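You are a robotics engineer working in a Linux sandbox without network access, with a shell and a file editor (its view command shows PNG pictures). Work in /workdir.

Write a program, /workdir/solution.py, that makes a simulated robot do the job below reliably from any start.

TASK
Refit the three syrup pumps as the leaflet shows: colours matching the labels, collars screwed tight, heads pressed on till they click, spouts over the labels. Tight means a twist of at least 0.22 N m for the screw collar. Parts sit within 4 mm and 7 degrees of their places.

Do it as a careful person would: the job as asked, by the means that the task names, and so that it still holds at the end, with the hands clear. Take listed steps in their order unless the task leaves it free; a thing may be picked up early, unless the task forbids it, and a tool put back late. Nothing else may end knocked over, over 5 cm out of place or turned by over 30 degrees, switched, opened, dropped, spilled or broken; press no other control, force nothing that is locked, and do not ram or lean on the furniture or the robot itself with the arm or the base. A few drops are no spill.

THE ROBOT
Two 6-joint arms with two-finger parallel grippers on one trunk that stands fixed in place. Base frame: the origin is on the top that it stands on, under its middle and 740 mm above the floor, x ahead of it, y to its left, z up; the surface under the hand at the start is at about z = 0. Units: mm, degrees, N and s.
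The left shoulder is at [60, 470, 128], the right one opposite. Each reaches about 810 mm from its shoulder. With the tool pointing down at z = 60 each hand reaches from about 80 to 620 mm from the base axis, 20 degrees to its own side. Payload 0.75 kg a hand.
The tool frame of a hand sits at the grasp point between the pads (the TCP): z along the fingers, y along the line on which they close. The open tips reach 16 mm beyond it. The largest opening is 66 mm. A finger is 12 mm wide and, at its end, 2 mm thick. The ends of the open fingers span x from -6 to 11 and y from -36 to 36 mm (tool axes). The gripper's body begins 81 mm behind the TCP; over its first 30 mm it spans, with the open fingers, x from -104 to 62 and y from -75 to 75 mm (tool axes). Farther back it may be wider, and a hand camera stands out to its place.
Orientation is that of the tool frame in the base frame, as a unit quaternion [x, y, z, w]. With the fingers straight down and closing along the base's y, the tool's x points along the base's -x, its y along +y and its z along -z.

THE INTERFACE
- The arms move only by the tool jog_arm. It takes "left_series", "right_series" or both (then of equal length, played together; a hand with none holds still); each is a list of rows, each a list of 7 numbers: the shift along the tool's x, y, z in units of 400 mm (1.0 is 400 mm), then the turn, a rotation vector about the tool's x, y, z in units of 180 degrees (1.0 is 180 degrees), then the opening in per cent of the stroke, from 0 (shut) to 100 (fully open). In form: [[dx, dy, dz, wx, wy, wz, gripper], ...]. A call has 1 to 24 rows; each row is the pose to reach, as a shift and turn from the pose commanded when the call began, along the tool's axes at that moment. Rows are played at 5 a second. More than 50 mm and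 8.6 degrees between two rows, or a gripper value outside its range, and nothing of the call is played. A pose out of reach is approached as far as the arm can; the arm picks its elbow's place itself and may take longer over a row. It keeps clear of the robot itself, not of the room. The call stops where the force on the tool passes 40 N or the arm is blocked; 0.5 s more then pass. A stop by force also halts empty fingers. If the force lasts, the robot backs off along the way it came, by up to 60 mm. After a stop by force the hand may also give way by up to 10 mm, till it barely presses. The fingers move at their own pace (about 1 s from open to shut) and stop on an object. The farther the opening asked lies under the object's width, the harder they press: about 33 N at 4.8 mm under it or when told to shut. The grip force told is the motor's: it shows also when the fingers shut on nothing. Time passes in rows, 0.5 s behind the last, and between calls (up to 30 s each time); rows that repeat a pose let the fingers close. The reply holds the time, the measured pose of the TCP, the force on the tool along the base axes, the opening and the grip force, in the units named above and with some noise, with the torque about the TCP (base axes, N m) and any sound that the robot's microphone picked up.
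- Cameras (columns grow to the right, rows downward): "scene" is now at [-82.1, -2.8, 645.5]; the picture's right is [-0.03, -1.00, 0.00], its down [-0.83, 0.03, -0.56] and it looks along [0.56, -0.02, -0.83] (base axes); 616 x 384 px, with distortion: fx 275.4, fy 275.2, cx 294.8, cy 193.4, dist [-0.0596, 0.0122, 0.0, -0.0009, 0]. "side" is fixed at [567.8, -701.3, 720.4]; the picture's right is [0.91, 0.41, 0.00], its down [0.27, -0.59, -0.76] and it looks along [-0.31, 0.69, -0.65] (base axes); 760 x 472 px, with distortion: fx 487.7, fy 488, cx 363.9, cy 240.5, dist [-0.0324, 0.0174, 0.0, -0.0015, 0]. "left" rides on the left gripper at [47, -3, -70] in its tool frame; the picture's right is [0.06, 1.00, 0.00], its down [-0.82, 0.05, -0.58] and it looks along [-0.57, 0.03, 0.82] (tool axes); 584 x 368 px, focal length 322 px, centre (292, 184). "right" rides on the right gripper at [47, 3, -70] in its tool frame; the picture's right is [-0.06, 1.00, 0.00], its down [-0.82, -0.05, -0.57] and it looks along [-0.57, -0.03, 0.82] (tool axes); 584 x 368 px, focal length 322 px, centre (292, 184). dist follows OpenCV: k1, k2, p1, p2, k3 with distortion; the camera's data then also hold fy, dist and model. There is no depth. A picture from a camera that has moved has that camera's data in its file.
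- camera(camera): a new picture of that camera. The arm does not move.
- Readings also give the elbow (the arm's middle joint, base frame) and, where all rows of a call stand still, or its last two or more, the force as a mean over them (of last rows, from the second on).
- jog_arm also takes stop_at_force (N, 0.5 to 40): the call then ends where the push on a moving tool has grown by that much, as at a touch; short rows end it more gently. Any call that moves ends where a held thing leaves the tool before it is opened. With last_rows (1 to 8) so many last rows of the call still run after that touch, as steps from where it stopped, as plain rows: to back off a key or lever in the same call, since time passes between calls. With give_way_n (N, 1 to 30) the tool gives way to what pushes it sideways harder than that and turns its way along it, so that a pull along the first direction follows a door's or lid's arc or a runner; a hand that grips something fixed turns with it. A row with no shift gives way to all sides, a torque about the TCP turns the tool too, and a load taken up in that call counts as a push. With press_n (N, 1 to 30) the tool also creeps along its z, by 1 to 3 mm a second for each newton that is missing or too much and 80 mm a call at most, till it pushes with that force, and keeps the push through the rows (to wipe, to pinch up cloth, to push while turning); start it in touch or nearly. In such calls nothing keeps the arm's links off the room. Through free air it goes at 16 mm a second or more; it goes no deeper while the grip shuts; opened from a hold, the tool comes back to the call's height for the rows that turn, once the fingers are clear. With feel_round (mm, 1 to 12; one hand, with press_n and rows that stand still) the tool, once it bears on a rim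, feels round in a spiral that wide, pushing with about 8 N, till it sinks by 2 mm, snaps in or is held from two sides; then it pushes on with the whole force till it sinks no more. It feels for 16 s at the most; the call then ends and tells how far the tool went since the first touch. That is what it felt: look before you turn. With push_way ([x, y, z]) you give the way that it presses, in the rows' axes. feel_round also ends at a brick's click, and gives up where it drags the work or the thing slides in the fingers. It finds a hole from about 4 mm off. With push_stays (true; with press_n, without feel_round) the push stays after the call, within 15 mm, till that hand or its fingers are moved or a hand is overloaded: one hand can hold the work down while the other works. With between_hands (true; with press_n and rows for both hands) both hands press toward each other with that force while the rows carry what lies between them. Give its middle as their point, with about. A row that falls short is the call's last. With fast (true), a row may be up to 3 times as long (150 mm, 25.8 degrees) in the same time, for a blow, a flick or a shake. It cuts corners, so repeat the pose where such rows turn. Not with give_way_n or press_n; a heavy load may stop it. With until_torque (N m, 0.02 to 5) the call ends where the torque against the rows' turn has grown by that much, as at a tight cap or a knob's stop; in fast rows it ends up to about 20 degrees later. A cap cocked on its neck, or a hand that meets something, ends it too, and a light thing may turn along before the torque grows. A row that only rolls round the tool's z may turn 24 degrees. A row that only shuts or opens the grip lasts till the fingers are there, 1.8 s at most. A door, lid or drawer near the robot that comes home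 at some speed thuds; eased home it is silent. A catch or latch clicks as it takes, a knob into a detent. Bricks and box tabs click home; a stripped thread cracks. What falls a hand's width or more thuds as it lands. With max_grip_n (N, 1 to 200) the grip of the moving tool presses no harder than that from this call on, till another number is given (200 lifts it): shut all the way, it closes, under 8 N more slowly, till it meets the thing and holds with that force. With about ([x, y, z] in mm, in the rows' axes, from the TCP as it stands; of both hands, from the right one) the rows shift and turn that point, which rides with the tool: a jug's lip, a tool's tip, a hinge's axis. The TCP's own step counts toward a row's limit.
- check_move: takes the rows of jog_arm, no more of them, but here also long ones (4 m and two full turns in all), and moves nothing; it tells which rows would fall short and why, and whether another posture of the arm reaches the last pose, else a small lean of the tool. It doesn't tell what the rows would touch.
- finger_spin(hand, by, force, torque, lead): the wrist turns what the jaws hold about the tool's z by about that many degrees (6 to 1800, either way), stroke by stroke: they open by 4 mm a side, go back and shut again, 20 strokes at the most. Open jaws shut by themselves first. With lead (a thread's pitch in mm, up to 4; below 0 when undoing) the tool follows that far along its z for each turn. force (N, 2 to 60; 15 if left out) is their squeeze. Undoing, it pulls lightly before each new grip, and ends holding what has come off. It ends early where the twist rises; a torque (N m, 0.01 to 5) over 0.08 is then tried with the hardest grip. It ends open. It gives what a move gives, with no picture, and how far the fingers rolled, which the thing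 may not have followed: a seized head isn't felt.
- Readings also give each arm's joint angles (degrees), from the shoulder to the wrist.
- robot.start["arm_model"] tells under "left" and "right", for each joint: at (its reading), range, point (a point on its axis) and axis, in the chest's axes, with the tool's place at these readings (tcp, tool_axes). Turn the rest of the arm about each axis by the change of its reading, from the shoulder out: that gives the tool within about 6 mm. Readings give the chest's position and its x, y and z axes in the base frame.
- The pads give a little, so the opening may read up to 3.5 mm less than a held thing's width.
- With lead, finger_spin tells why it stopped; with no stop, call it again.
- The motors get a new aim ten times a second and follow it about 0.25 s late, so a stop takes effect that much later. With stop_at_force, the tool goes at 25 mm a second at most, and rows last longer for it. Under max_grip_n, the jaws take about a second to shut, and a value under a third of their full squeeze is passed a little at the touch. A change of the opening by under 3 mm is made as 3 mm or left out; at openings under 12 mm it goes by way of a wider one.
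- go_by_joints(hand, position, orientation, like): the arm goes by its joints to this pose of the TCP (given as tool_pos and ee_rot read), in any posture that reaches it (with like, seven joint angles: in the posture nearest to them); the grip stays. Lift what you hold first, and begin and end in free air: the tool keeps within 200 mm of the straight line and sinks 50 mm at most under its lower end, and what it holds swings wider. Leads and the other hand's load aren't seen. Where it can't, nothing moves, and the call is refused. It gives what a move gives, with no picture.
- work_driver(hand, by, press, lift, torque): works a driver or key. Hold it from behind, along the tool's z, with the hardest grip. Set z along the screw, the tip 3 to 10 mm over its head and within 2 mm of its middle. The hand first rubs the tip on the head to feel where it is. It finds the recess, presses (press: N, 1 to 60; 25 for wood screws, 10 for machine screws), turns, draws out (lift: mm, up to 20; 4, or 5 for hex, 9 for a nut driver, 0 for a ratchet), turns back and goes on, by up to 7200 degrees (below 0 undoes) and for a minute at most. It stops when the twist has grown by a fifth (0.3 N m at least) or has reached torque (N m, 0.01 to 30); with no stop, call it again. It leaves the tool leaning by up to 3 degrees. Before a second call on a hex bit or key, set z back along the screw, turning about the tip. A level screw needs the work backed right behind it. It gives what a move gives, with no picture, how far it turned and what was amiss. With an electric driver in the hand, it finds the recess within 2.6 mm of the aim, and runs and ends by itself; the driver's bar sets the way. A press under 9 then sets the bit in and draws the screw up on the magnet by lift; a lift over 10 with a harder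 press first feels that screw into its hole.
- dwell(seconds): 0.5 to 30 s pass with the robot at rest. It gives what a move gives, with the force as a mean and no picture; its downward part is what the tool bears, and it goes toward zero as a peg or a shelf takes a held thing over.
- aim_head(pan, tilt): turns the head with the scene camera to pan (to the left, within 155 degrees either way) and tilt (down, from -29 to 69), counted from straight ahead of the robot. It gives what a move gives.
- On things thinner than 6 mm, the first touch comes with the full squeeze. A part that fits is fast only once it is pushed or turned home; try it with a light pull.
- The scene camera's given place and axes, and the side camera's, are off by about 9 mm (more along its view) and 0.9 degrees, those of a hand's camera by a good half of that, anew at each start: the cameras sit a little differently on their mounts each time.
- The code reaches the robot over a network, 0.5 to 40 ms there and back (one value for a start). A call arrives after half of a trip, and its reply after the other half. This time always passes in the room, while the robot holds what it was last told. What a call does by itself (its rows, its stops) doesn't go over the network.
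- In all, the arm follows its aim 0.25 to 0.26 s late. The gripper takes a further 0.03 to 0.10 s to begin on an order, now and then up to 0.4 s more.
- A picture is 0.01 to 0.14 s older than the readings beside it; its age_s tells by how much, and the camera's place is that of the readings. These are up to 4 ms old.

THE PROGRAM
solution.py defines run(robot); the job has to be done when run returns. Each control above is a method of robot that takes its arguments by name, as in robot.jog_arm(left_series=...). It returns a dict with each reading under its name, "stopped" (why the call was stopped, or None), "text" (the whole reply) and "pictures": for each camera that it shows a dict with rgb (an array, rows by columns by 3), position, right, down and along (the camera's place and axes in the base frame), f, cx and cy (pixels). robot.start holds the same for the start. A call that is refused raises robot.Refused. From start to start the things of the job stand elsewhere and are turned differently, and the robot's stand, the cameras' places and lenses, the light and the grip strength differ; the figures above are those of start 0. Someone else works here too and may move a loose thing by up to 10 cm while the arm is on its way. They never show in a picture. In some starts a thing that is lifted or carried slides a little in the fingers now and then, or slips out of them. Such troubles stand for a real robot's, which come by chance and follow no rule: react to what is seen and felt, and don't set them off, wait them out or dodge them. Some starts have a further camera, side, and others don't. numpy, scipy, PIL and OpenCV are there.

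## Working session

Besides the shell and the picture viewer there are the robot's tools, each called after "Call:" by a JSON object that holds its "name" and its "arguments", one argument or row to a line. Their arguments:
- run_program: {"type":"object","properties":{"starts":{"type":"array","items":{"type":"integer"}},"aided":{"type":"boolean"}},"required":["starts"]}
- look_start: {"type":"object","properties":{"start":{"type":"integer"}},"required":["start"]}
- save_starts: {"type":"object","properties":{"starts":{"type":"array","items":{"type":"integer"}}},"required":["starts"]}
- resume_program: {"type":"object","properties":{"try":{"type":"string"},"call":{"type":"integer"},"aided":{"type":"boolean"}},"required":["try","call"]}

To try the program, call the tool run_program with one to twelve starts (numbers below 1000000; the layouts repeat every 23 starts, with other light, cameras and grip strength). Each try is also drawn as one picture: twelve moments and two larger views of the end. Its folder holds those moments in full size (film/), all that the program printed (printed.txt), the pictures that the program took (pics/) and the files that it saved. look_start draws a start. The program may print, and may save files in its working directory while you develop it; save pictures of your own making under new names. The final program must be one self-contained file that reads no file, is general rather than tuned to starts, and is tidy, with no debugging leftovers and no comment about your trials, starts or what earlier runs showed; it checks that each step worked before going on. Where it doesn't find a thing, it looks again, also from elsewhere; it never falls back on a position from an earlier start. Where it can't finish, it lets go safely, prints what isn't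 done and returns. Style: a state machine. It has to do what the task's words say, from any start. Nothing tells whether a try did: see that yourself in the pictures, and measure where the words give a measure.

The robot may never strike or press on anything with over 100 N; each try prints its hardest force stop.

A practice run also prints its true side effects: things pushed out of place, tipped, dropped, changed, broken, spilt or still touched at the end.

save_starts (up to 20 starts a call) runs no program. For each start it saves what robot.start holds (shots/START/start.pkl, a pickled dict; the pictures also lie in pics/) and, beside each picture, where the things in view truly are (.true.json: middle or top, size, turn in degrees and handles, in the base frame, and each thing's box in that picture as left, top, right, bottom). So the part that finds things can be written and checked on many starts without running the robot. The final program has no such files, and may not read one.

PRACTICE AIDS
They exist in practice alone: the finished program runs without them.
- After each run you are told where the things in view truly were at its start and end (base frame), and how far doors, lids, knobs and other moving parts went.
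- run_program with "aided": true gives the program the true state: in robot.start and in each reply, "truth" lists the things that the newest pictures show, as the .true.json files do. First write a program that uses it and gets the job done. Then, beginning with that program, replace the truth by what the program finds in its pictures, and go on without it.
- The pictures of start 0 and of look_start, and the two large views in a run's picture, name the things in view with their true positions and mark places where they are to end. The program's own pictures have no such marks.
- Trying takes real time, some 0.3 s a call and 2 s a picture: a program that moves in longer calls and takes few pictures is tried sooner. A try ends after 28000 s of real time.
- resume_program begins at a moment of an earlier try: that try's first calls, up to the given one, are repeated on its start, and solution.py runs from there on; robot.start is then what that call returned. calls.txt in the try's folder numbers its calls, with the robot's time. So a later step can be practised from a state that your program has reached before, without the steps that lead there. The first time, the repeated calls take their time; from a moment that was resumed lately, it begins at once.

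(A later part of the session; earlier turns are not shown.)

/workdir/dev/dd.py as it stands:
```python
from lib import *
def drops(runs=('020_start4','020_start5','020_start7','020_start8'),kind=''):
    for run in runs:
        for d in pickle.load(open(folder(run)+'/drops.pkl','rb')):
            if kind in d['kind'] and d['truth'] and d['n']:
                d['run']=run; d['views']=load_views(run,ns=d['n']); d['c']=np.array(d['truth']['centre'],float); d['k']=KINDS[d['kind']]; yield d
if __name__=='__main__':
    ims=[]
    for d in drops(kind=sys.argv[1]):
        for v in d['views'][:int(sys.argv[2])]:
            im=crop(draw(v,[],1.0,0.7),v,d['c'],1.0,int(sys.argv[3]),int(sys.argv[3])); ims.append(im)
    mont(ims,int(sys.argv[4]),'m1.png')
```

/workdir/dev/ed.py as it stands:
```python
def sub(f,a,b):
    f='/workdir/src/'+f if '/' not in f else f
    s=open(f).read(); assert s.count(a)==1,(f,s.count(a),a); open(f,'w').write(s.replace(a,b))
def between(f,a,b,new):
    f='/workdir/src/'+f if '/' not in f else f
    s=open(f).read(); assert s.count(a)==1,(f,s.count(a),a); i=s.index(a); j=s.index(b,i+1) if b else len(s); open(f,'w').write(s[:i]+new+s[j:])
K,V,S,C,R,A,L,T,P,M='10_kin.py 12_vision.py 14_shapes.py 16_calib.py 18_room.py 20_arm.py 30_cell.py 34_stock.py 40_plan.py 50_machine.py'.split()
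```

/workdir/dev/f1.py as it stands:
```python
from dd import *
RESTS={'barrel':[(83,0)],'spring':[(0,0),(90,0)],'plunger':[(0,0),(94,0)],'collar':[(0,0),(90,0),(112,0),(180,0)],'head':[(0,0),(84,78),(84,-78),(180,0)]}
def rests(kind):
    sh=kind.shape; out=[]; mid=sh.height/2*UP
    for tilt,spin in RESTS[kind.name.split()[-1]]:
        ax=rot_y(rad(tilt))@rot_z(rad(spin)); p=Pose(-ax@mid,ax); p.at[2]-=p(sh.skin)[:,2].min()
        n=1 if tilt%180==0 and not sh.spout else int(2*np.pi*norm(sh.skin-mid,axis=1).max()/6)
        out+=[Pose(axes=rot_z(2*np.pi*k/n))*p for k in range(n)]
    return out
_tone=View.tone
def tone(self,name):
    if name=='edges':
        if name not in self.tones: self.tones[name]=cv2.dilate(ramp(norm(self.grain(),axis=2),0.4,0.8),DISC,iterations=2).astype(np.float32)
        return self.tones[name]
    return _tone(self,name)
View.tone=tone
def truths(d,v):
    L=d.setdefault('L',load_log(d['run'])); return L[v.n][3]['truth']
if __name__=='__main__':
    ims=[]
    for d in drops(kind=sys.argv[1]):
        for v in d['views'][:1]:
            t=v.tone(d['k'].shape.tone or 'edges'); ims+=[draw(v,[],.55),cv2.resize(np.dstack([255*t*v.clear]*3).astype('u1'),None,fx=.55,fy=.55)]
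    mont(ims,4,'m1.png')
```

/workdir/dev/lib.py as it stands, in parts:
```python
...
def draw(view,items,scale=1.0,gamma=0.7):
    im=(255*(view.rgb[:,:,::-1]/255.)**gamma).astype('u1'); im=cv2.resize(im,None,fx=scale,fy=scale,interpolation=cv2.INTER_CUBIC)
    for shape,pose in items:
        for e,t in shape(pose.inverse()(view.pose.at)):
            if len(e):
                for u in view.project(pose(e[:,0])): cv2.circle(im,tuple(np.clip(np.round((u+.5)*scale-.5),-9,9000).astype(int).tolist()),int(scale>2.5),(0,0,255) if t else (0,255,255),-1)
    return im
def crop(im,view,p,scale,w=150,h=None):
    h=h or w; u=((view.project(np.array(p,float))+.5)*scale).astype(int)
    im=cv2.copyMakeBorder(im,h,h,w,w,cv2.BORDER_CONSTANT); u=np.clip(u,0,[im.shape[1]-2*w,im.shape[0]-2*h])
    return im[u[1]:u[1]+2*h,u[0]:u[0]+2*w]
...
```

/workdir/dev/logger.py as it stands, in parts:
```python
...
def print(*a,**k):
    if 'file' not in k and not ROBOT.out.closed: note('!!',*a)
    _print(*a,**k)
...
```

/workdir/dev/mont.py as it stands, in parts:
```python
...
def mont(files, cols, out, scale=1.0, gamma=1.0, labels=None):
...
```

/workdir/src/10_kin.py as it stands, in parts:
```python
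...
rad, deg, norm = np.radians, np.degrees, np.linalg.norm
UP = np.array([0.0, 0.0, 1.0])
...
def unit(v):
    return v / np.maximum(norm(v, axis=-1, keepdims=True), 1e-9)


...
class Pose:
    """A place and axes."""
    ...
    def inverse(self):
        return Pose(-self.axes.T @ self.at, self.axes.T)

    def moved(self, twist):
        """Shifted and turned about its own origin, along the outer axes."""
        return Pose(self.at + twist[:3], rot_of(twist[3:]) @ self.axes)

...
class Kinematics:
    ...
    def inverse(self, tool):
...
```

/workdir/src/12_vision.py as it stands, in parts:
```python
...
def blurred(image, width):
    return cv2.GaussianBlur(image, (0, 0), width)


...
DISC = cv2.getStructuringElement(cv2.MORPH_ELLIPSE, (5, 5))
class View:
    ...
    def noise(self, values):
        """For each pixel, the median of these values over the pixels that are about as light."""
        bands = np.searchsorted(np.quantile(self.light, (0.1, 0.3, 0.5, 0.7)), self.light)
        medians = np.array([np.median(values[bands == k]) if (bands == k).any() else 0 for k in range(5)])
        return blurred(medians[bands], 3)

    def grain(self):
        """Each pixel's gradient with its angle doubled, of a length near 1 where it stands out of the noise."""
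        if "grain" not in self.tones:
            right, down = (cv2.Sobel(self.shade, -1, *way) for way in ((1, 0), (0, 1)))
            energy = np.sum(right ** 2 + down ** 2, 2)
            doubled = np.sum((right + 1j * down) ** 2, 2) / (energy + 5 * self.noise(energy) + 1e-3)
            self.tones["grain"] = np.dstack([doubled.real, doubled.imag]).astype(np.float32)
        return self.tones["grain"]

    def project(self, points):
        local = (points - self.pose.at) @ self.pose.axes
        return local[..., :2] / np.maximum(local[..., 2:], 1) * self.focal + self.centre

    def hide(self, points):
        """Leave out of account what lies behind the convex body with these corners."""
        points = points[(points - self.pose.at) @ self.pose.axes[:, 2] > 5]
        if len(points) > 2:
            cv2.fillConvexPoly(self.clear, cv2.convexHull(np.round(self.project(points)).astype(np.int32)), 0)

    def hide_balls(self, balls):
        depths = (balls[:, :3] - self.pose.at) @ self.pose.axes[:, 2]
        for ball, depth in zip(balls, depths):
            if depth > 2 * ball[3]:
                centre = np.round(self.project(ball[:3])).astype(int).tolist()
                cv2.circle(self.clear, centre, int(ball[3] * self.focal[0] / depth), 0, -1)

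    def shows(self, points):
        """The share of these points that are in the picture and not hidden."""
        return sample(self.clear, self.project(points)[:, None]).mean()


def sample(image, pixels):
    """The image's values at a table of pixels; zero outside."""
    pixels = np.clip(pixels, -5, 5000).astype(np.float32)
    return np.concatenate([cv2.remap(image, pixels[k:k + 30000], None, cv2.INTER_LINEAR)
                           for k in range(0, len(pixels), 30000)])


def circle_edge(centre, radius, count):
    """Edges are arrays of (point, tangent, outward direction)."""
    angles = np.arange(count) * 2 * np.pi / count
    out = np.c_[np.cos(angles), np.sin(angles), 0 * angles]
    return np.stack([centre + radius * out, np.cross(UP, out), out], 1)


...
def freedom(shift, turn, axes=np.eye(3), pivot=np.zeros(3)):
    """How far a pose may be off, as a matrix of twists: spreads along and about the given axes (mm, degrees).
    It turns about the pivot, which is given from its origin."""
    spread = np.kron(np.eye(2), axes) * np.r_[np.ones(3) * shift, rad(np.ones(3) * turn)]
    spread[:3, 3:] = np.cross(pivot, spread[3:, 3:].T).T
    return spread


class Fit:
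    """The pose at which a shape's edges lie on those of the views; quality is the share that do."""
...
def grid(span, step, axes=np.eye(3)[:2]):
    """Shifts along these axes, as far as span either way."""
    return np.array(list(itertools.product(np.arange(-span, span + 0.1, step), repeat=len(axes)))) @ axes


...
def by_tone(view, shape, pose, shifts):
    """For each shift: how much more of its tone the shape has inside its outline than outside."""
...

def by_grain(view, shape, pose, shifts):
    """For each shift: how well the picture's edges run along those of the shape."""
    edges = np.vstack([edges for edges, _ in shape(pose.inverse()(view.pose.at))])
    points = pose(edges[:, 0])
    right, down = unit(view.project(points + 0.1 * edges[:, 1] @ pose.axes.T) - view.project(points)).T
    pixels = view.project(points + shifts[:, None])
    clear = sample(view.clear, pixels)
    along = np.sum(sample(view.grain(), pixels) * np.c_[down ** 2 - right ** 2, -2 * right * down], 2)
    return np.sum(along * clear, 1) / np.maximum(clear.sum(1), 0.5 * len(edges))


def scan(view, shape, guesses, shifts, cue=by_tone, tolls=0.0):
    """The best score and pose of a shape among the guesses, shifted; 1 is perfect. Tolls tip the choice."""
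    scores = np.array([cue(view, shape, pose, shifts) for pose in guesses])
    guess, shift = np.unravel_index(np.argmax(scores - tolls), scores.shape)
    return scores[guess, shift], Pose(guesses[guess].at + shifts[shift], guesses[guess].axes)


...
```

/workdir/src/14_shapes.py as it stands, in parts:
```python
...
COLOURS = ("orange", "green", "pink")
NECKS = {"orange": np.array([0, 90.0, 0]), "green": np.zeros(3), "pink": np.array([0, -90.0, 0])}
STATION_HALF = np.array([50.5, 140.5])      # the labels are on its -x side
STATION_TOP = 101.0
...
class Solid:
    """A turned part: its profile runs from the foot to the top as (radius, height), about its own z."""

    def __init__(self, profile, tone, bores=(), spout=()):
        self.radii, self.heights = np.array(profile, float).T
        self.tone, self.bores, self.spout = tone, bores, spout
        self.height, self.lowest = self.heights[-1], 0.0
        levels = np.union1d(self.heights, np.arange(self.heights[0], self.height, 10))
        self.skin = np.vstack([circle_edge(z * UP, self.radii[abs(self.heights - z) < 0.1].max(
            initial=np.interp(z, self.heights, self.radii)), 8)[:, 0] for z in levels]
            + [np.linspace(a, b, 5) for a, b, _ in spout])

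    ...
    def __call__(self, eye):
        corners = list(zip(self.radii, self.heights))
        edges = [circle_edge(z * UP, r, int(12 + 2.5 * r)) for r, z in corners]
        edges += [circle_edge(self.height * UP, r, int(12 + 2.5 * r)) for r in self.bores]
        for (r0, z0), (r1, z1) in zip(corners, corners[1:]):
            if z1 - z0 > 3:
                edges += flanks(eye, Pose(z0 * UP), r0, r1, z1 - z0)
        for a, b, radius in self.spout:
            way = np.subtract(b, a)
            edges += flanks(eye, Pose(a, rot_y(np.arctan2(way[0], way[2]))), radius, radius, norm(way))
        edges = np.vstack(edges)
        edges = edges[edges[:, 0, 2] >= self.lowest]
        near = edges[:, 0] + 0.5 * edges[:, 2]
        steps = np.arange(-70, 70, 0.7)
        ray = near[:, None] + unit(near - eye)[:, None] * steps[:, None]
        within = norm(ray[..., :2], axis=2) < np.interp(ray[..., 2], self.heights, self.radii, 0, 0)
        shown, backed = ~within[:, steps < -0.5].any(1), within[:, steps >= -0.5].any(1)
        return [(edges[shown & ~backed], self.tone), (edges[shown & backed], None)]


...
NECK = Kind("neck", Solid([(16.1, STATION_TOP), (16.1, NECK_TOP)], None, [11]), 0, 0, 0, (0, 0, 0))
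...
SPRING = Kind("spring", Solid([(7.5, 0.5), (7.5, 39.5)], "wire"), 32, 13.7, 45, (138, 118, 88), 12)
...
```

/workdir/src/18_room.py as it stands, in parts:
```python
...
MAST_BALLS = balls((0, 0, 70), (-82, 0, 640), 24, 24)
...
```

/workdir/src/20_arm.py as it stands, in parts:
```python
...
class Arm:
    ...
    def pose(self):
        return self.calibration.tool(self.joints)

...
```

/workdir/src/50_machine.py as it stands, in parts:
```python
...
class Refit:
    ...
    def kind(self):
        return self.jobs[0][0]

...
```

View /workdir/dev/m1.png

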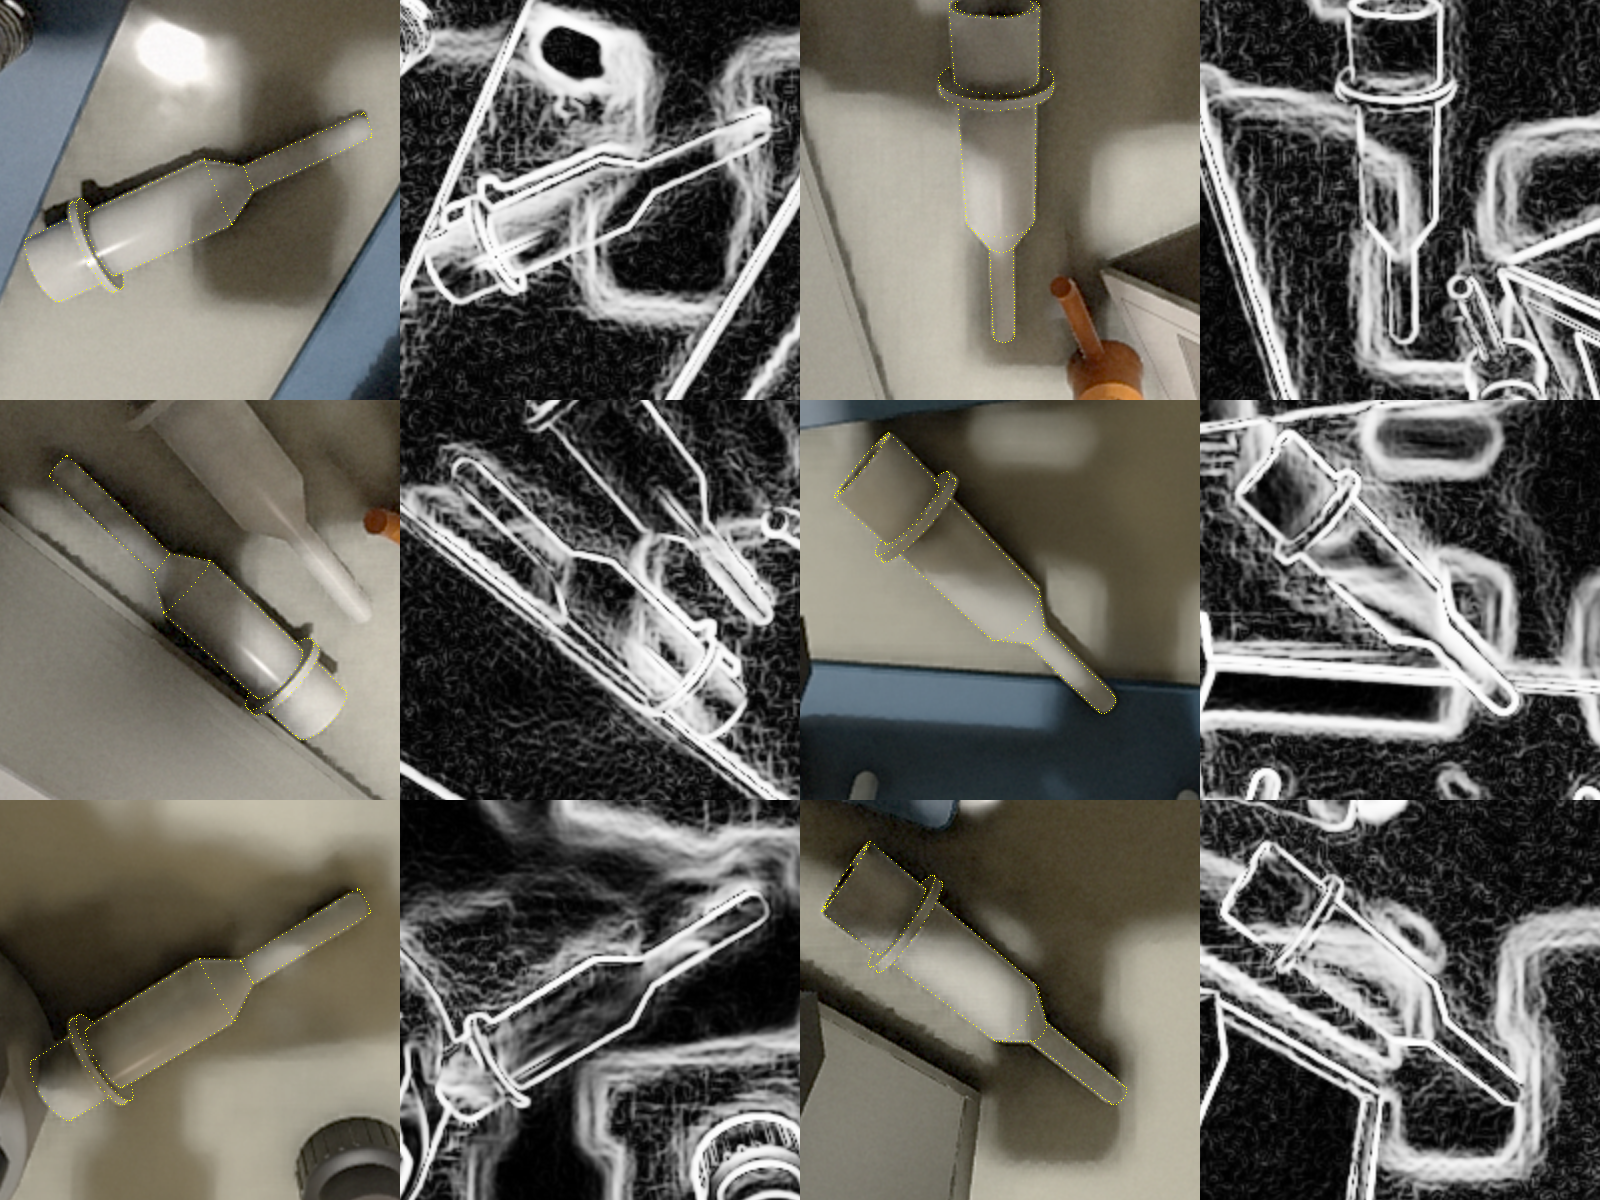

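```bash
cd /workdir/dev; cat > e2.py <<'EOF'
from ed import *
between(V,"    def grain(self):","    def project(",'''    def grain(self, blur):
        """Each pixel's gradient with its angle doubled, of a length near 1 where it stands out of the noise."""
        if blur not in self.tones:
            right, down = (cv2.Sobel(self.shade, -1, *way) for way in ((1, 0), (0, 1)))
            squares = np.dstack([np.sum(square, 2) for square in (right ** 2 - down ** 2, 2 * right * down, right ** 2 + down ** 2)])
            floor = (5 * self.noise(squares[..., 2]) + 1e-3) / (1 + blur) ** 2
            squares = blurred(squares, blur) if blur else squares
            self.tones[blur] = (squares[..., :2] / (squares[..., 2] + floor)[..., None]).astype(np.float32)
        return self.tones[blur]

''')
between(V,"def by_grain(","def scan(",'''def by_grain(view, shape, pose, shifts, slack=0.0):
    """For each shift: how well the picture's edges run along those of the shape, give or take a slack in mm."""
    edges = np.vstack([edges for edges, _ in shape(pose.inverse()(view.pose.at))])
    edges = edges[::1 + len(edges) // 80] if slack else edges
    points = pose(edges[:, 0])
    right, down = unit(view.project(points + 0.1 * edges[:, 1] @ pose.axes.T) - view.project(points)).T
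    pixels = view.project(points + shifts[:, None])
    clear = sample(view.clear, pixels)
    grain = view.grain(round(2 * slack * view.focal[0] / norm(pose.at - view.pose.at)) / 2)
    along = np.sum(sample(grain, pixels) * np.c_[down ** 2 - right ** 2, -2 * right * down], 2)
    return np.sum(along * clear, 1) / np.maximum(clear.sum(1), (0.7 if slack else 0.5) * len(edges))


''')
sub(S,'''        edges = [circle_edge(z * UP, r, int(12 + 2.5 * r)) for r, z in corners]
''','''        edges = [circle_edge(z * UP, r, int(12 + 2.5 * r)) for r, z in itertools.compress(corners, self.sharp)]
''')
sub(S,'''        self.height, self.lowest = self.heights[-1], 0.0
''','''        self.height, self.lowest = self.heights[-1], 0.0
        slopes = np.arctan2(np.diff(self.radii), np.diff(self.heights))
        self.sharp = np.r_[True, (abs(np.diff(slopes)) > rad(40)) | ribbed, True]
''')
sub(S,"bores=(), spout=()):","bores=(), spout=(), ribbed=False):")
EOF
python3 e2.py; cat > f2.py <<'EOF'
from f1 import *
COIL=Solid([(7.0,z) for z in np.linspace(0.5,39.5,14)],None,ribbed=True)
def parts(view,kind,pose,shifts,slack):
    g=by_grain(view,COIL if kind is SPRING else kind.shape,pose,shifts,max(slack,1.0*(kind is SPRING)))
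    return g,(by_tone(view,kind.shape,pose,shifts) if kind.shape.tone else g)
def cue(view,kind,pose,shifts): return np.mean(parts(view,kind,pose,shifts,1.2),0)
Z=np.array([[0,0,0],[1.5,0,0]])
def final(view,kind,pose): return np.array(parts(view,kind,pose,Z,0.3))[:,0]
def hide_known(d,v,high):
    v=copy.copy(v); v.clear=v.clear.copy()
    v.hide_balls(np.vstack([MAST_BALLS,[0,0,30,55],[60,470,40,75],[60,-470,40,75]]))
    if not high: v.hide(v.station(np.array(list(itertools.product(*zip(-STATION_HALF-1,STATION_HALF+1),(0,STATION_TOP))))))
    for c in COLOURS: v.hide((v.station*Pose(NECKS[c]))(NECK.shape.skin))
    for t in truths(d,v):
        c=np.array(t['centre'],float)
        if norm(c-d['c'])>8 and max(t['size'])<120 and t['tilt']<3 and t['foot_top_z'][0]>3 and t['foot_top_z'][0]<20:
            v.hide(c+np.array([[r*np.cos(a),r*np.sin(a),z] for r in [t['size'][0]*.6] for a in np.arange(8)*.785 for z in(-t['size'][2]/2,t['size'][2]/2)]))
    return v
def tiles(v,kind,h):
    T=80; out=[]; R=rests(kind); sh=grid(T/2,2.5)
    for x in np.arange(-100,600,T):
        for y in np.arange(-560,561,T):
            c=np.array([x,y,h],float); pts=c+sh+10*UP
            if h>50:
                ok=(abs(v.station.inverse()(pts)[:,:2])<STATION_HALF).all(1)
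            else: ok=norm(pts-v.pose.at,axis=1)<420
            px=v.project(pts)[:,None]; ok&=sample(v.clear,px)[:,0]>.5
            if kind.shape.tone: 
                t=cv2.dilate(v.tone(kind.shape.tone)*v.clear,DISC,iterations=3); ok&=sample(t,px)[:,0]>.5
            if ok.sum()<8: continue
            s=sh[ok]; s=np.vstack([s[0],s[0]+[2.5,0,0],s])
            sc,p=scan(v,kind,[Pose(c)*r for r in R],s,cue)
            if sc>.2:
                f=Fit([v],kind.shape,p,freedom(2,4,pivot=p.axes[:,2]*kind.shape.height/2),(4,3,2)); g=final(v,kind,f.pose)
                out.append((g.mean(),f.pose,sc,*g,f.quality))
    return out
if __name__=='__main__':
  for kn in sys.argv[1:]:
    for d in drops(kind=kn):
        k=d['k']
        for v in d['views'][:2]:
            if v.shows(d['c']+grid(10,5))<.5: continue
            t0=time.time(); F=sum((tiles(hide_known(d,v,h>50),k,h) for h in(0,101)),[]); F.sort(key=lambda f:-f[0])
            same=[np.array(t['centre']) for t in truths(d,v) if t['name']==d['truth']['name']]+[d['c']]
            def near(p,c): 
                m=p(k.shape.height/2*UP); return norm(v.project(m)-v.project(c))*norm(c-v.pose.at)/322<25
            tr=[f for f in F if near(f[1],d['c'])]; fa=[f for f in F if not any(near(f[1],c) for c in same)]
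            fmt=lambda f:'%.2f (c%.2f g%.2f t%.2f q%.2f)'%(f[0],*f[2:])
            print(d['run'][-1:],v.n,k.name[-6:],d['truth']['tilt'],fmt(tr[0]) if tr else '-','|',fmt(fa[0])+str(fa[0][1](k.shape.height/2*UP).round()) if fa else '-',flush=True)
EOF
(OMP_NUM_THREADS=1 timeout 570 python3 f2.py barrel > /tmp/a & OMP_NUM_THREADS=1 timeout 570 python3 f2.py spring collar >/tmp/b; wait); cat /tmp/a /tmp/b
```

```text
4 151 barrel 83 0.67 (c0.54 g0.67 t0.67 q0.88) | 0.41 (c0.43 g0.41 t0.41 q0.48)[383.  46.  10.]
4 241 barrel 83 0.68 (c0.66 g0.68 t0.68 q0.74) | 0.36 (c0.40 g0.36 t0.36 q0.39)[288. 235.  11.]
4 243 barrel 83 0.72 (c0.63 g0.72 t0.72 q0.82) | 0.53 (c0.54 g0.53 t0.53 q0.69)[ 493. -183.   12.]
4 335 barrel 83 - | 0.58 (c0.59 g0.58 t0.58 q0.64)[431. -84.  11.]
4 337 barrel 83 0.62 (c0.55 g0.62 t0.62 q0.83) | 0.38 (c0.39 g0.38 t0.38 q0.46)[413. -39.  11.]
5 146 barrel 86 0.70 (c0.69 g0.70 t0.70 q0.86) | 0.45 (c0.47 g0.45 t0.45 q0.54)[341. 396.  12.]
5 148 barrel 86 0.72 (c0.58 g0.72 t0.72 q0.85) | 0.42 (c0.49 g0.42 t0.42 q0.31)[365. 282.  12.]
5 250 barrel 83 0.56 (c0.50 g0.56 t0.56 q0.65) | 0.40 (c0.46 g0.40 t0.40 q0.29)[147. -24.  11.]
5 252 barrel 83 0.66 (c0.60 g0.66 t0.66 q0.84) | 0.37 (c0.39 g0.37 t0.37 q0.43)[ 4. 88. 12.]
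7 148 barrel 83 0.52 (c0.47 g0.52 t0.52 q0.81) | 0.49 (c0.53 g0.49 t0.49 q0.62)[254. 223.  12.]
7 150 barrel 83 0.66 (c0.62 g0.66 t0.66 q0.74) | 0.49 (c0.51 g0.49 t0.49 q0.44)[467. -35.   9.]
7 239 barrel 83 0.45 (c0.37 g0.45 t0.45 q0.81) | 0.40 (c0.43 g0.40 t0.40 q0.55)[475.  42.  12.]
7 241 barrel 83 0.62 (c0.63 g0.62 t0.62 q0.77) | 0.45 (c0.57 g0.45 t0.45 q0.45)[579. -72.  11.]
7 329 barrel 83 0.59 (c0.62 g0.59 t0.59 q0.61) | 0.38 (c0.40 g0.38 t0.38 q0.33)[475.  47.  14.]
7 331 barrel 83 0.49 (c0.62 g0.49 t0.49 q0.53) | 0.27 (c0.35 g0.27 t0.27 q0.30)[295.   8.  10.]
8 148 barrel 83 0.71 (c0.69 g0.71 t0.71 q0.86) | 0.42 (c0.38 g0.42 t0.42 q0.49)[236. 136. 113.]
8 150 barrel 83 0.68 (c0.63 g0.68 t0.68 q0.83) | 0.36 (c0.40 g0.36 t0.36 q0.36)[ 374. -201.   11.]
8 254 barrel 0 0.27 (c0.39 g0.27 t0.27 q0.49) | 0.40 (c0.43 g0.40 t0.40 q0.40)[339. 201.  11.]
8 361 barrel 83 0.65 (c0.66 g0.65 t0.65 q0.69) | 0.38 (c0.53 g0.38 t0.38 q0.33)[259. 136. 111.]
4 164 spring 0 0.52 (c0.51 g0.52 t0.53 q0.73) | 0.29 (c0.28 g0.09 t0.49 q0.49)[396.  70.   8.]
4 166 spring 0 0.49 (c0.38 g0.42 t0.55 q0.72) | 0.36 (c0.31 g0.13 t0.59 q0.58)[417.  58.   9.]
4 256 spring 0 0.55 (c0.45 g0.34 t0.76 q0.73) | 0.35 (c0.36 g0.10 t0.60 q0.64)[265. -97. 108.]
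4 258 spring 0 0.38 (c0.38 g0.53 t0.24 q0.47) | 0.26 (c0.24 g0.18 t0.33 q0.42)[386. -18.   9.]
4 349 spring 0 0.55 (c0.71 g0.53 t0.58 q0.54) | 0.26 (c0.40 g0.13 t0.39 q0.07)[399.  58.   8.]
4 351 spring 0 0.38 (c0.41 g0.38 t0.37 q0.47) | 0.29 (c0.21 g0.15 t0.43 q0.38)[412.  37.  19.]
5 169 spring 0 0.63 (c0.46 g0.63 t0.64 q0.55) | 0.56 (c0.34 g0.53 t0.60 q0.65)[169. 243.  20.]
5 171 spring 0 0.36 (c0.45 g0.52 t0.20 q0.50) | 0.33 (c0.35 g0.34 t0.31 q0.32)[328. 256.  19.]
5 270 spring 0 0.47 (c0.61 g0.39 t0.54 q0.71) | 0.35 (c0.32 g0.55 t0.15 q0.15)[191.  67. 120.]
5 272 spring 0 0.52 (c0.58 g0.46 t0.57 q0.82) | 0.32 (c0.34 g0.49 t0.16 q0.18)[ 81. -30.   7.]
5 411 spring 90 0.24 (c0.34 g0.15 t0.34 q0.38) | 0.26 (c0.25 g0.24 t0.28 q0.33)[  92. -106.   18.]
5 413 spring 90 0.30 (c0.33 g0.23 t0.38 q0.49) | 0.31 (c0.33 g0.36 t0.26 q0.24)[168. -80.  19.]
7 171 spring 90 0.32 (c0.43 g0.32 t0.32 q0.50) | 0.25 (c0.27 g0.12 t0.37 q0.42)[472. 130.   8.]
7 254 spring 90 0.57 (c0.52 g0.34 t0.80 q0.74) | 0.26 (c0.22 g0.23 t0.29 q0.31)[ 180. -110.  109.]
7 256 spring 90 0.47 (c0.51 g0.33 t0.61 q0.58) | 0.24 (c0.30 g0.02 t0.46 q0.39)[219. 199.   8.]
7 347 spring 113 0.48 (c0.43 g0.33 t0.62 q0.55) | 0.35 (c0.38 g0.32 t0.38 q0.37)[155. 166.  21.]
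7 349 spring 113 0.43 (c0.41 g0.30 t0.57 q0.40) | 0.21 (c0.36 g0.23 t0.18 q0.44)[510.  87.  10.]
8 170 spring 90 0.39 (c0.43 g0.21 t0.57 q0.34) | 0.24 (c0.22 g-0.16 t0.63 q0.51)[340.  13.   6.]
8 172 spring 90 0.45 (c0.50 g0.37 t0.52 q0.43) | 0.30 (c0.33 g0.55 t0.05 q0.00)[382. 162.   8.]
8 265 spring 180 0.36 (c0.44 g0.36 t0.35 q0.43) | 0.24 (c0.30 g0.24 t0.24 q0.40)[379.  92.  19.]
8 267 spring 180 0.40 (c0.44 g0.36 t0.45 q0.42) | 0.27 (c0.31 g0.16 t0.38 q0.22)[351.  35.   7.]
4 203 collar 90 0.37 (c0.46 g0.46 t0.27 q0.42) | 0.25 (c0.27 g0.38 t0.12 q0.36)[ 271. -155.   19.]
4 205 collar 90 0.43 (c0.48 g0.53 t0.33 q0.56) | 0.34 (c0.25 g0.49 t0.19 q0.41)[407. -47.  23.]
4 298 collar 0 0.64 (c0.70 g0.78 t0.50 q0.81) | 0.23 (c0.20 g0.29 t0.17 q0.41)[277.  93. 122.]
4 300 collar 0 0.65 (c0.66 g0.67 t0.63 q0.79) | 0.32 (c0.30 g0.35 t0.29 q0.54)[173.  80.  21.]
4 392 collar 180 0.73 (c0.64 g0.87 t0.59 q0.98) | 0.27 (c0.26 g0.41 t0.12 q0.47)[295.  28.  20.]
4 394 collar 180 0.59 (c0.60 g0.76 t0.41 q0.83) | 0.32 (c0.34 g0.45 t0.18 q0.38)[296.  26.  19.]
5 212 collar 0 0.72 (c0.72 g0.78 t0.66 q0.89) | 0.23 (c0.24 g0.26 t0.20 q0.36)[-105. -163.   20.]
5 216 collar 0 0.65 (c0.65 g0.79 t0.50 q0.81) | 0.22 (c0.24 g0.35 t0.10 q0.28)[101. -70.  20.]
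5 310 collar 0 - | 0.32 (c0.33 g0.47 t0.18 q0.34)[222.   2. 121.]
5 312 collar 0 0.67 (c0.68 g0.72 t0.61 q0.79) | 0.23 (c0.32 g0.40 t0.06 q0.08)[202. -70. 121.]
5 459 collar 112 0.58 (c0.52 g0.73 t0.42 q0.79) | 0.25 (c0.27 g0.29 t0.21 q0.33)[202.   7. 120.]
5 461 collar 112 0.61 (c0.60 g0.75 t0.48 q0.69) | 0.27 (c0.22 g0.26 t0.28 q0.36)[171.  35.  20.]
7 206 collar 0 0.73 (c0.75 g0.75 t0.70 q0.85) | 0.29 (c0.30 g0.34 t0.25 q0.33)[136. 183.  20.]
7 208 collar 0 0.77 (c0.78 g0.85 t0.69 q0.73) | 0.14 (c0.26 g0.27 t0.01 q0.15)[179. -40. 117.]
7 296 collar 90 0.72 (c0.69 g0.86 t0.58 q0.84) | 0.31 (c0.33 g0.48 t0.14 q0.23)[ 194. -200.   20.]
8 216 collar 0 0.44 (c0.46 g0.56 t0.33 q0.55) | 0.29 (c0.26 g0.35 t0.22 q0.45)[197. 223.  21.]
8 218 collar 0 0.65 (c0.59 g0.66 t0.65 q0.80) | 0.33 (c0.47 g0.54 t0.13 q0.11)[197. -10. 121.]
8 313 collar 0 0.66 (c0.68 g0.86 t0.46 q0.89) | 0.21 (c0.25 g0.29 t0.12 q0.30)[ 363. -143.   20.]
8 315 collar 0 0.69 (c0.71 g0.77 t0.61 q0.81) | 0.13 (c0.25 g0.20 t0.06 q0.17)[ 364. -153.   21.]
8 415 collar 180 0.66 (c0.62 g0.83 t0.48 q0.84) | 0.21 (c0.23 g0.32 t0.11 q0.35)[ 437. -351.   20.]
8 417 collar 180 0.58 (c0.67 g0.66 t0.50 q0.64) | 0.24 (c0.22 g0.35 t0.12 q0.29)[ 521. -185.   23.]
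```

```bash
cd /workdir/dev; cat > f4.py <<'EOF'
from f2 import *
def likeness(views,kind,pose,shifts,slack=1.2):
    return np.mean([np.mean(parts(v,kind,pose,shifts,slack),0) for v in views],0)
CUBE=grid(1,1,np.eye(3))
def settle(views,kind,pose):
    mid=Pose(kind.shape.height/2*UP)
    for step in (12,8,5,3):
        c=pose*mid
        G=[c.moved(np.r_[0,0,0,t])*mid.inverse() for t in rad(step)*np.vstack([np.zeros(3),np.eye(3),-np.eye(3)])*min(1,50/kind.shape.height)]
        s,pose=scan(views,kind,G,grid(2,1,np.eye(3))*(step/8),likeness)
    return s,pose
def locate(views,kind,place):
    R=[Pose(place)*r for r in rests(kind)]
    sh=np.vstack([grid(15,2.5)+h*UP for h in(0,6.5,13)])
    groups={}
    for r in R: groups.setdefault(tuple(r.axes[2].round(2)),[]).append(r)
    out=[]
    for g in groups.values():
        s0,p=scan(views,kind,g,sh,likeness)
        s1,p=settle(views,kind,p)
        f=Fit(views,kind.shape,p,freedom(2,4,pivot=p.axes[:,2]*kind.shape.height/2),(4,3,2))
        out.append((likeness(views,kind,f.pose,Z,.3)[0],f.pose,s0,s1,f.quality,p))
    return sorted(out,key=lambda o:-o[0])
if __name__=='__main__':
  ims=[]
  for kn in sys.argv[2:]:
    for d in drops(kind=kn):
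        k=d['k']; V=d['views'][1:]
        if len(V)<2: continue
        t0=time.time(); O=locate(V,k,np.r_[d['c'][:2]+[4,-3],101*(d['c'][2]>100)]); o=O[0]; tl=lambda p:deg(np.arccos(p.axes[2,2]))
        print(d['run'][-1:],V[0].n,k.name[-6:],len(V),'tilt',d['truth']['tilt'],'%.0f %.0f'%(tl(o[1]),tl(o[5])),(o[1](k.shape.height/2*UP)-d['c']).round(),'%.2f (%.2f %.2f q%.2f)'%(o[0],*o[2:5]),'next',*['%.0f:%.2f'%(tl(x[1]),x[0]) for x in O[1:]],'%.0fs'%(time.time()-t0),flush=True)
        for v in V[:2]: ims.append(crop(draw(v,[(k.shape,o[1])],2,.6),v,d['c'],2,100,100))
  mont(ims,8,sys.argv[1])
EOF
(OMP_NUM_THREADS=1 timeout 570 python3 f4.py m1.png spring plunger > /tmp/a & OMP_NUM_THREADS=1 timeout 570 python3 f4.py m2.png head collar >/tmp/b; wait); cat /tmp/a /tmp/b
```

```text
4 166 spring 2 tilt 0 1 0 [-5. -0. -0.] 0.52 (0.54 0.49 q0.57) next 91:0.25 1s
4 258 spring 3 tilt 0 0 0 [-5. -0.  2.] 0.61 (0.52 0.55 q0.51) next 90:0.24 2s
4 351 spring 3 tilt 0 1 0 [-4.  1. -0.] 0.59 (0.56 0.53 q0.58) next 78:0.24 2s
5 171 spring 3 tilt 0 1 3 [3. 3. 1.] 0.49 (0.53 0.50 q0.45) next 70:0.21 2s
5 272 spring 3 tilt 0 2 0 [2. 3. 2.] 0.57 (0.65 0.58 q0.63) next 93:0.22 2s
5 413 spring 3 tilt 90 90 91 [3. 2. 1.] 0.40 (0.43 0.36 q0.46) next 5:0.23 2s
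7 171 spring 3 tilt 90 90 90 [-4.  2.  0.] 0.47 (0.54 0.43 q0.48) next 9:0.20 2s
7 256 spring 2 tilt 90 89 92 [-5. -0.  1.] 0.45 (0.45 0.42 q0.40) next 8:0.25 2s
7 349 spring 2 tilt 113 98 92 [-6.  0. -3.] 0.42 (0.51 0.39 q0.49) next 5:0.32 2s
8 172 spring 3 tilt 90 83 82 [ 3. -1.  1.] 0.40 (0.46 0.37 q0.46) next 6:0.23 2s
8 267 spring 3 tilt 180 2 6 [ 3. -0.  1.] 0.53 (0.45 0.47 q0.46) next 88:0.35 2s
4 186 lunger 2 tilt 94 94 98 [-5. -1.  2.] 0.70 (0.58 0.60 q0.76) next 20:0.19 1s
4 279 lunger 3 tilt 94 95 93 [-5. -1.  1.] 0.70 (0.47 0.60 q0.84) next 2:0.18 2s
4 371 lunger 2 tilt 94 93 94 [-4. -0.  1.] 0.66 (0.63 0.55 q0.66) next 2:0.20 1s
5 190 lunger 2 tilt 0 1 3 [2. 2. 1.] 0.63 (0.62 0.57 q0.73) next 83:0.35 1s
5 289 lunger 3 tilt 94 94 94 [2. 2. 1.] 0.73 (0.66 0.66 q0.78) next 16:0.23 2s
5 434 lunger 3 tilt 71 71 75 [3. 2. 0.] 0.76 (0.43 0.50 q0.80) next 14:0.27 2s
7 188 lunger 3 tilt 94 94 91 [-4.  1.  0.] 0.70 (0.63 0.63 q0.74) next 10:0.26 2s
7 273 lunger 3 tilt 0 0 0 [-5.  2.  2.] 0.71 (0.60 0.63 q0.79) next 76:0.24 2s
7 365 lunger 3 tilt 94 94 94 [-4.  1.  1.] 0.71 (0.59 0.60 q0.78) next 3:0.16 2s
8 189 lunger 3 tilt 94 93 91 [2. 0. 0.] 0.67 (0.68 0.60 q0.72) next 12:0.31 2s
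8 287 lunger 2 tilt 0 0 0 [ 1. -1.  2.] 0.65 (0.66 0.60 q0.72) next 95:0.34 1s
8 391 lunger 3 tilt 94 93 97 [1. 0. 1.] 0.74 (0.54 0.59 q0.79) next 13:0.28 2s
4 222 e head 3 tilt 180 179 177 [  2. -17.   2.] 0.82 (0.77 0.67 q0.86) next 9:0.58 92:0.27 94:0.20 9s
4 320 n head 2 tilt 84 84 82 [-17.  10.   3.] 0.70 (0.30 0.64 q0.77) next 161:0.48 19:0.42 73:0.18 6s
4 411 k head 3 tilt 180 179 180 [-15. -12.   0.] 0.86 (0.54 0.75 q0.86) next 9:0.57 96:0.29 89:0.25 9s
5 233 e head 2 tilt 84 85 84 [  6. -15.   4.] 0.77 (0.73 0.68 q0.79) next 160:0.49 17:0.47 85:0.44 5s
5 344 n head 2 tilt 10 11 13 [21.  5. -3.] 0.80 (0.51 0.70 q0.81) next 179:0.49 92:0.37 77:0.25 5s
7 225 e head 2 tilt 84 85 88 [ -3. -16.   5.] 0.77 (0.73 0.69 q0.78) next 179:0.48 85:0.48 10:0.39 6s
7 314 n head 2 tilt 84 84 79 [-23.   6.   5.] 0.62 (0.20 0.28 q0.55) next 162:0.20 10:0.19 85:0.14 6s
7 414 k head 2 tilt 84 25 24 [ 26. -10.   2.] 0.26 (0.20 0.23 q0.19) next 166:0.25 81:0.22 84:0.19 6s
8 238 e head 2 tilt 84 85 93 [-15.  10.   4.] 0.71 (0.46 0.59 q0.67) next 163:0.48 17:0.40 61:0.21 6s
8 335 n head 3 tilt 180 179 177 [ -5. -16.   1.] 0.73 (0.69 0.63 q0.74) next 9:0.41 91:0.35 91:0.29 9s
8 432 k head 3 tilt 180 179 177 [ -6. -18.  -0.] 0.83 (0.81 0.73 q0.83) next 13:0.58 104:0.34 83:0.29 9s
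4 205 collar 2 tilt 90 89 90 [-1.  1.  1.] 0.54 (0.54 0.50 q0.62) next 90:0.54 158:0.36 7:0.28 3s
4 300 collar 3 tilt 0 0 0 [-2. -1.  0.] 0.70 (0.69 0.68 q0.76) next 165:0.42 121:0.42 101:0.29 5s
4 394 collar 3 tilt 180 176 172 [-2. -0.  1.] 0.58 (0.63 0.57 q0.62) next 140:0.47 118:0.40 21:0.35 5s
5 216 collar 3 tilt 0 0 0 [ 3.  2. -0.] 0.72 (0.70 0.68 q0.79) next 176:0.44 118:0.39 104:0.38 5s
5 312 collar 3 tilt 0 1 0 [2. 2. 1.] 0.59 (0.57 0.56 q0.67) next 159:0.39 121:0.33 78:0.24 5s
5 461 collar 3 tilt 112 110 112 [4. 1. 1.] 0.59 (0.61 0.54 q0.67) next 164:0.42 103:0.31 7:0.29 5s
7 208 collar 2 tilt 0 1 0 [-7.  1.  1.] 0.78 (0.80 0.73 q0.78) next 165:0.49 69:0.39 113:0.38 4s
7 296 collar 3 tilt 90 90 90 [-7.  2.  1.] 0.64 (0.65 0.58 q0.73) next 124:0.49 151:0.40 7:0.34 5s
8 218 collar 3 tilt 0 1 0 [-0.  0.  1.] 0.63 (0.60 0.59 q0.71) next 169:0.40 123:0.34 72:0.22 5s
8 315 collar 3 tilt 0 1 0 [-2.  1. -0.] 0.70 (0.71 0.67 q0.73) next 174:0.45 110:0.42 120:0.41 6s
8 417 collar 2 tilt 180 175 172 [ 1.  1. -1.] 0.49 (0.56 0.54 q0.54) next 120:0.44 19:0.36 106:0.31 4s
```

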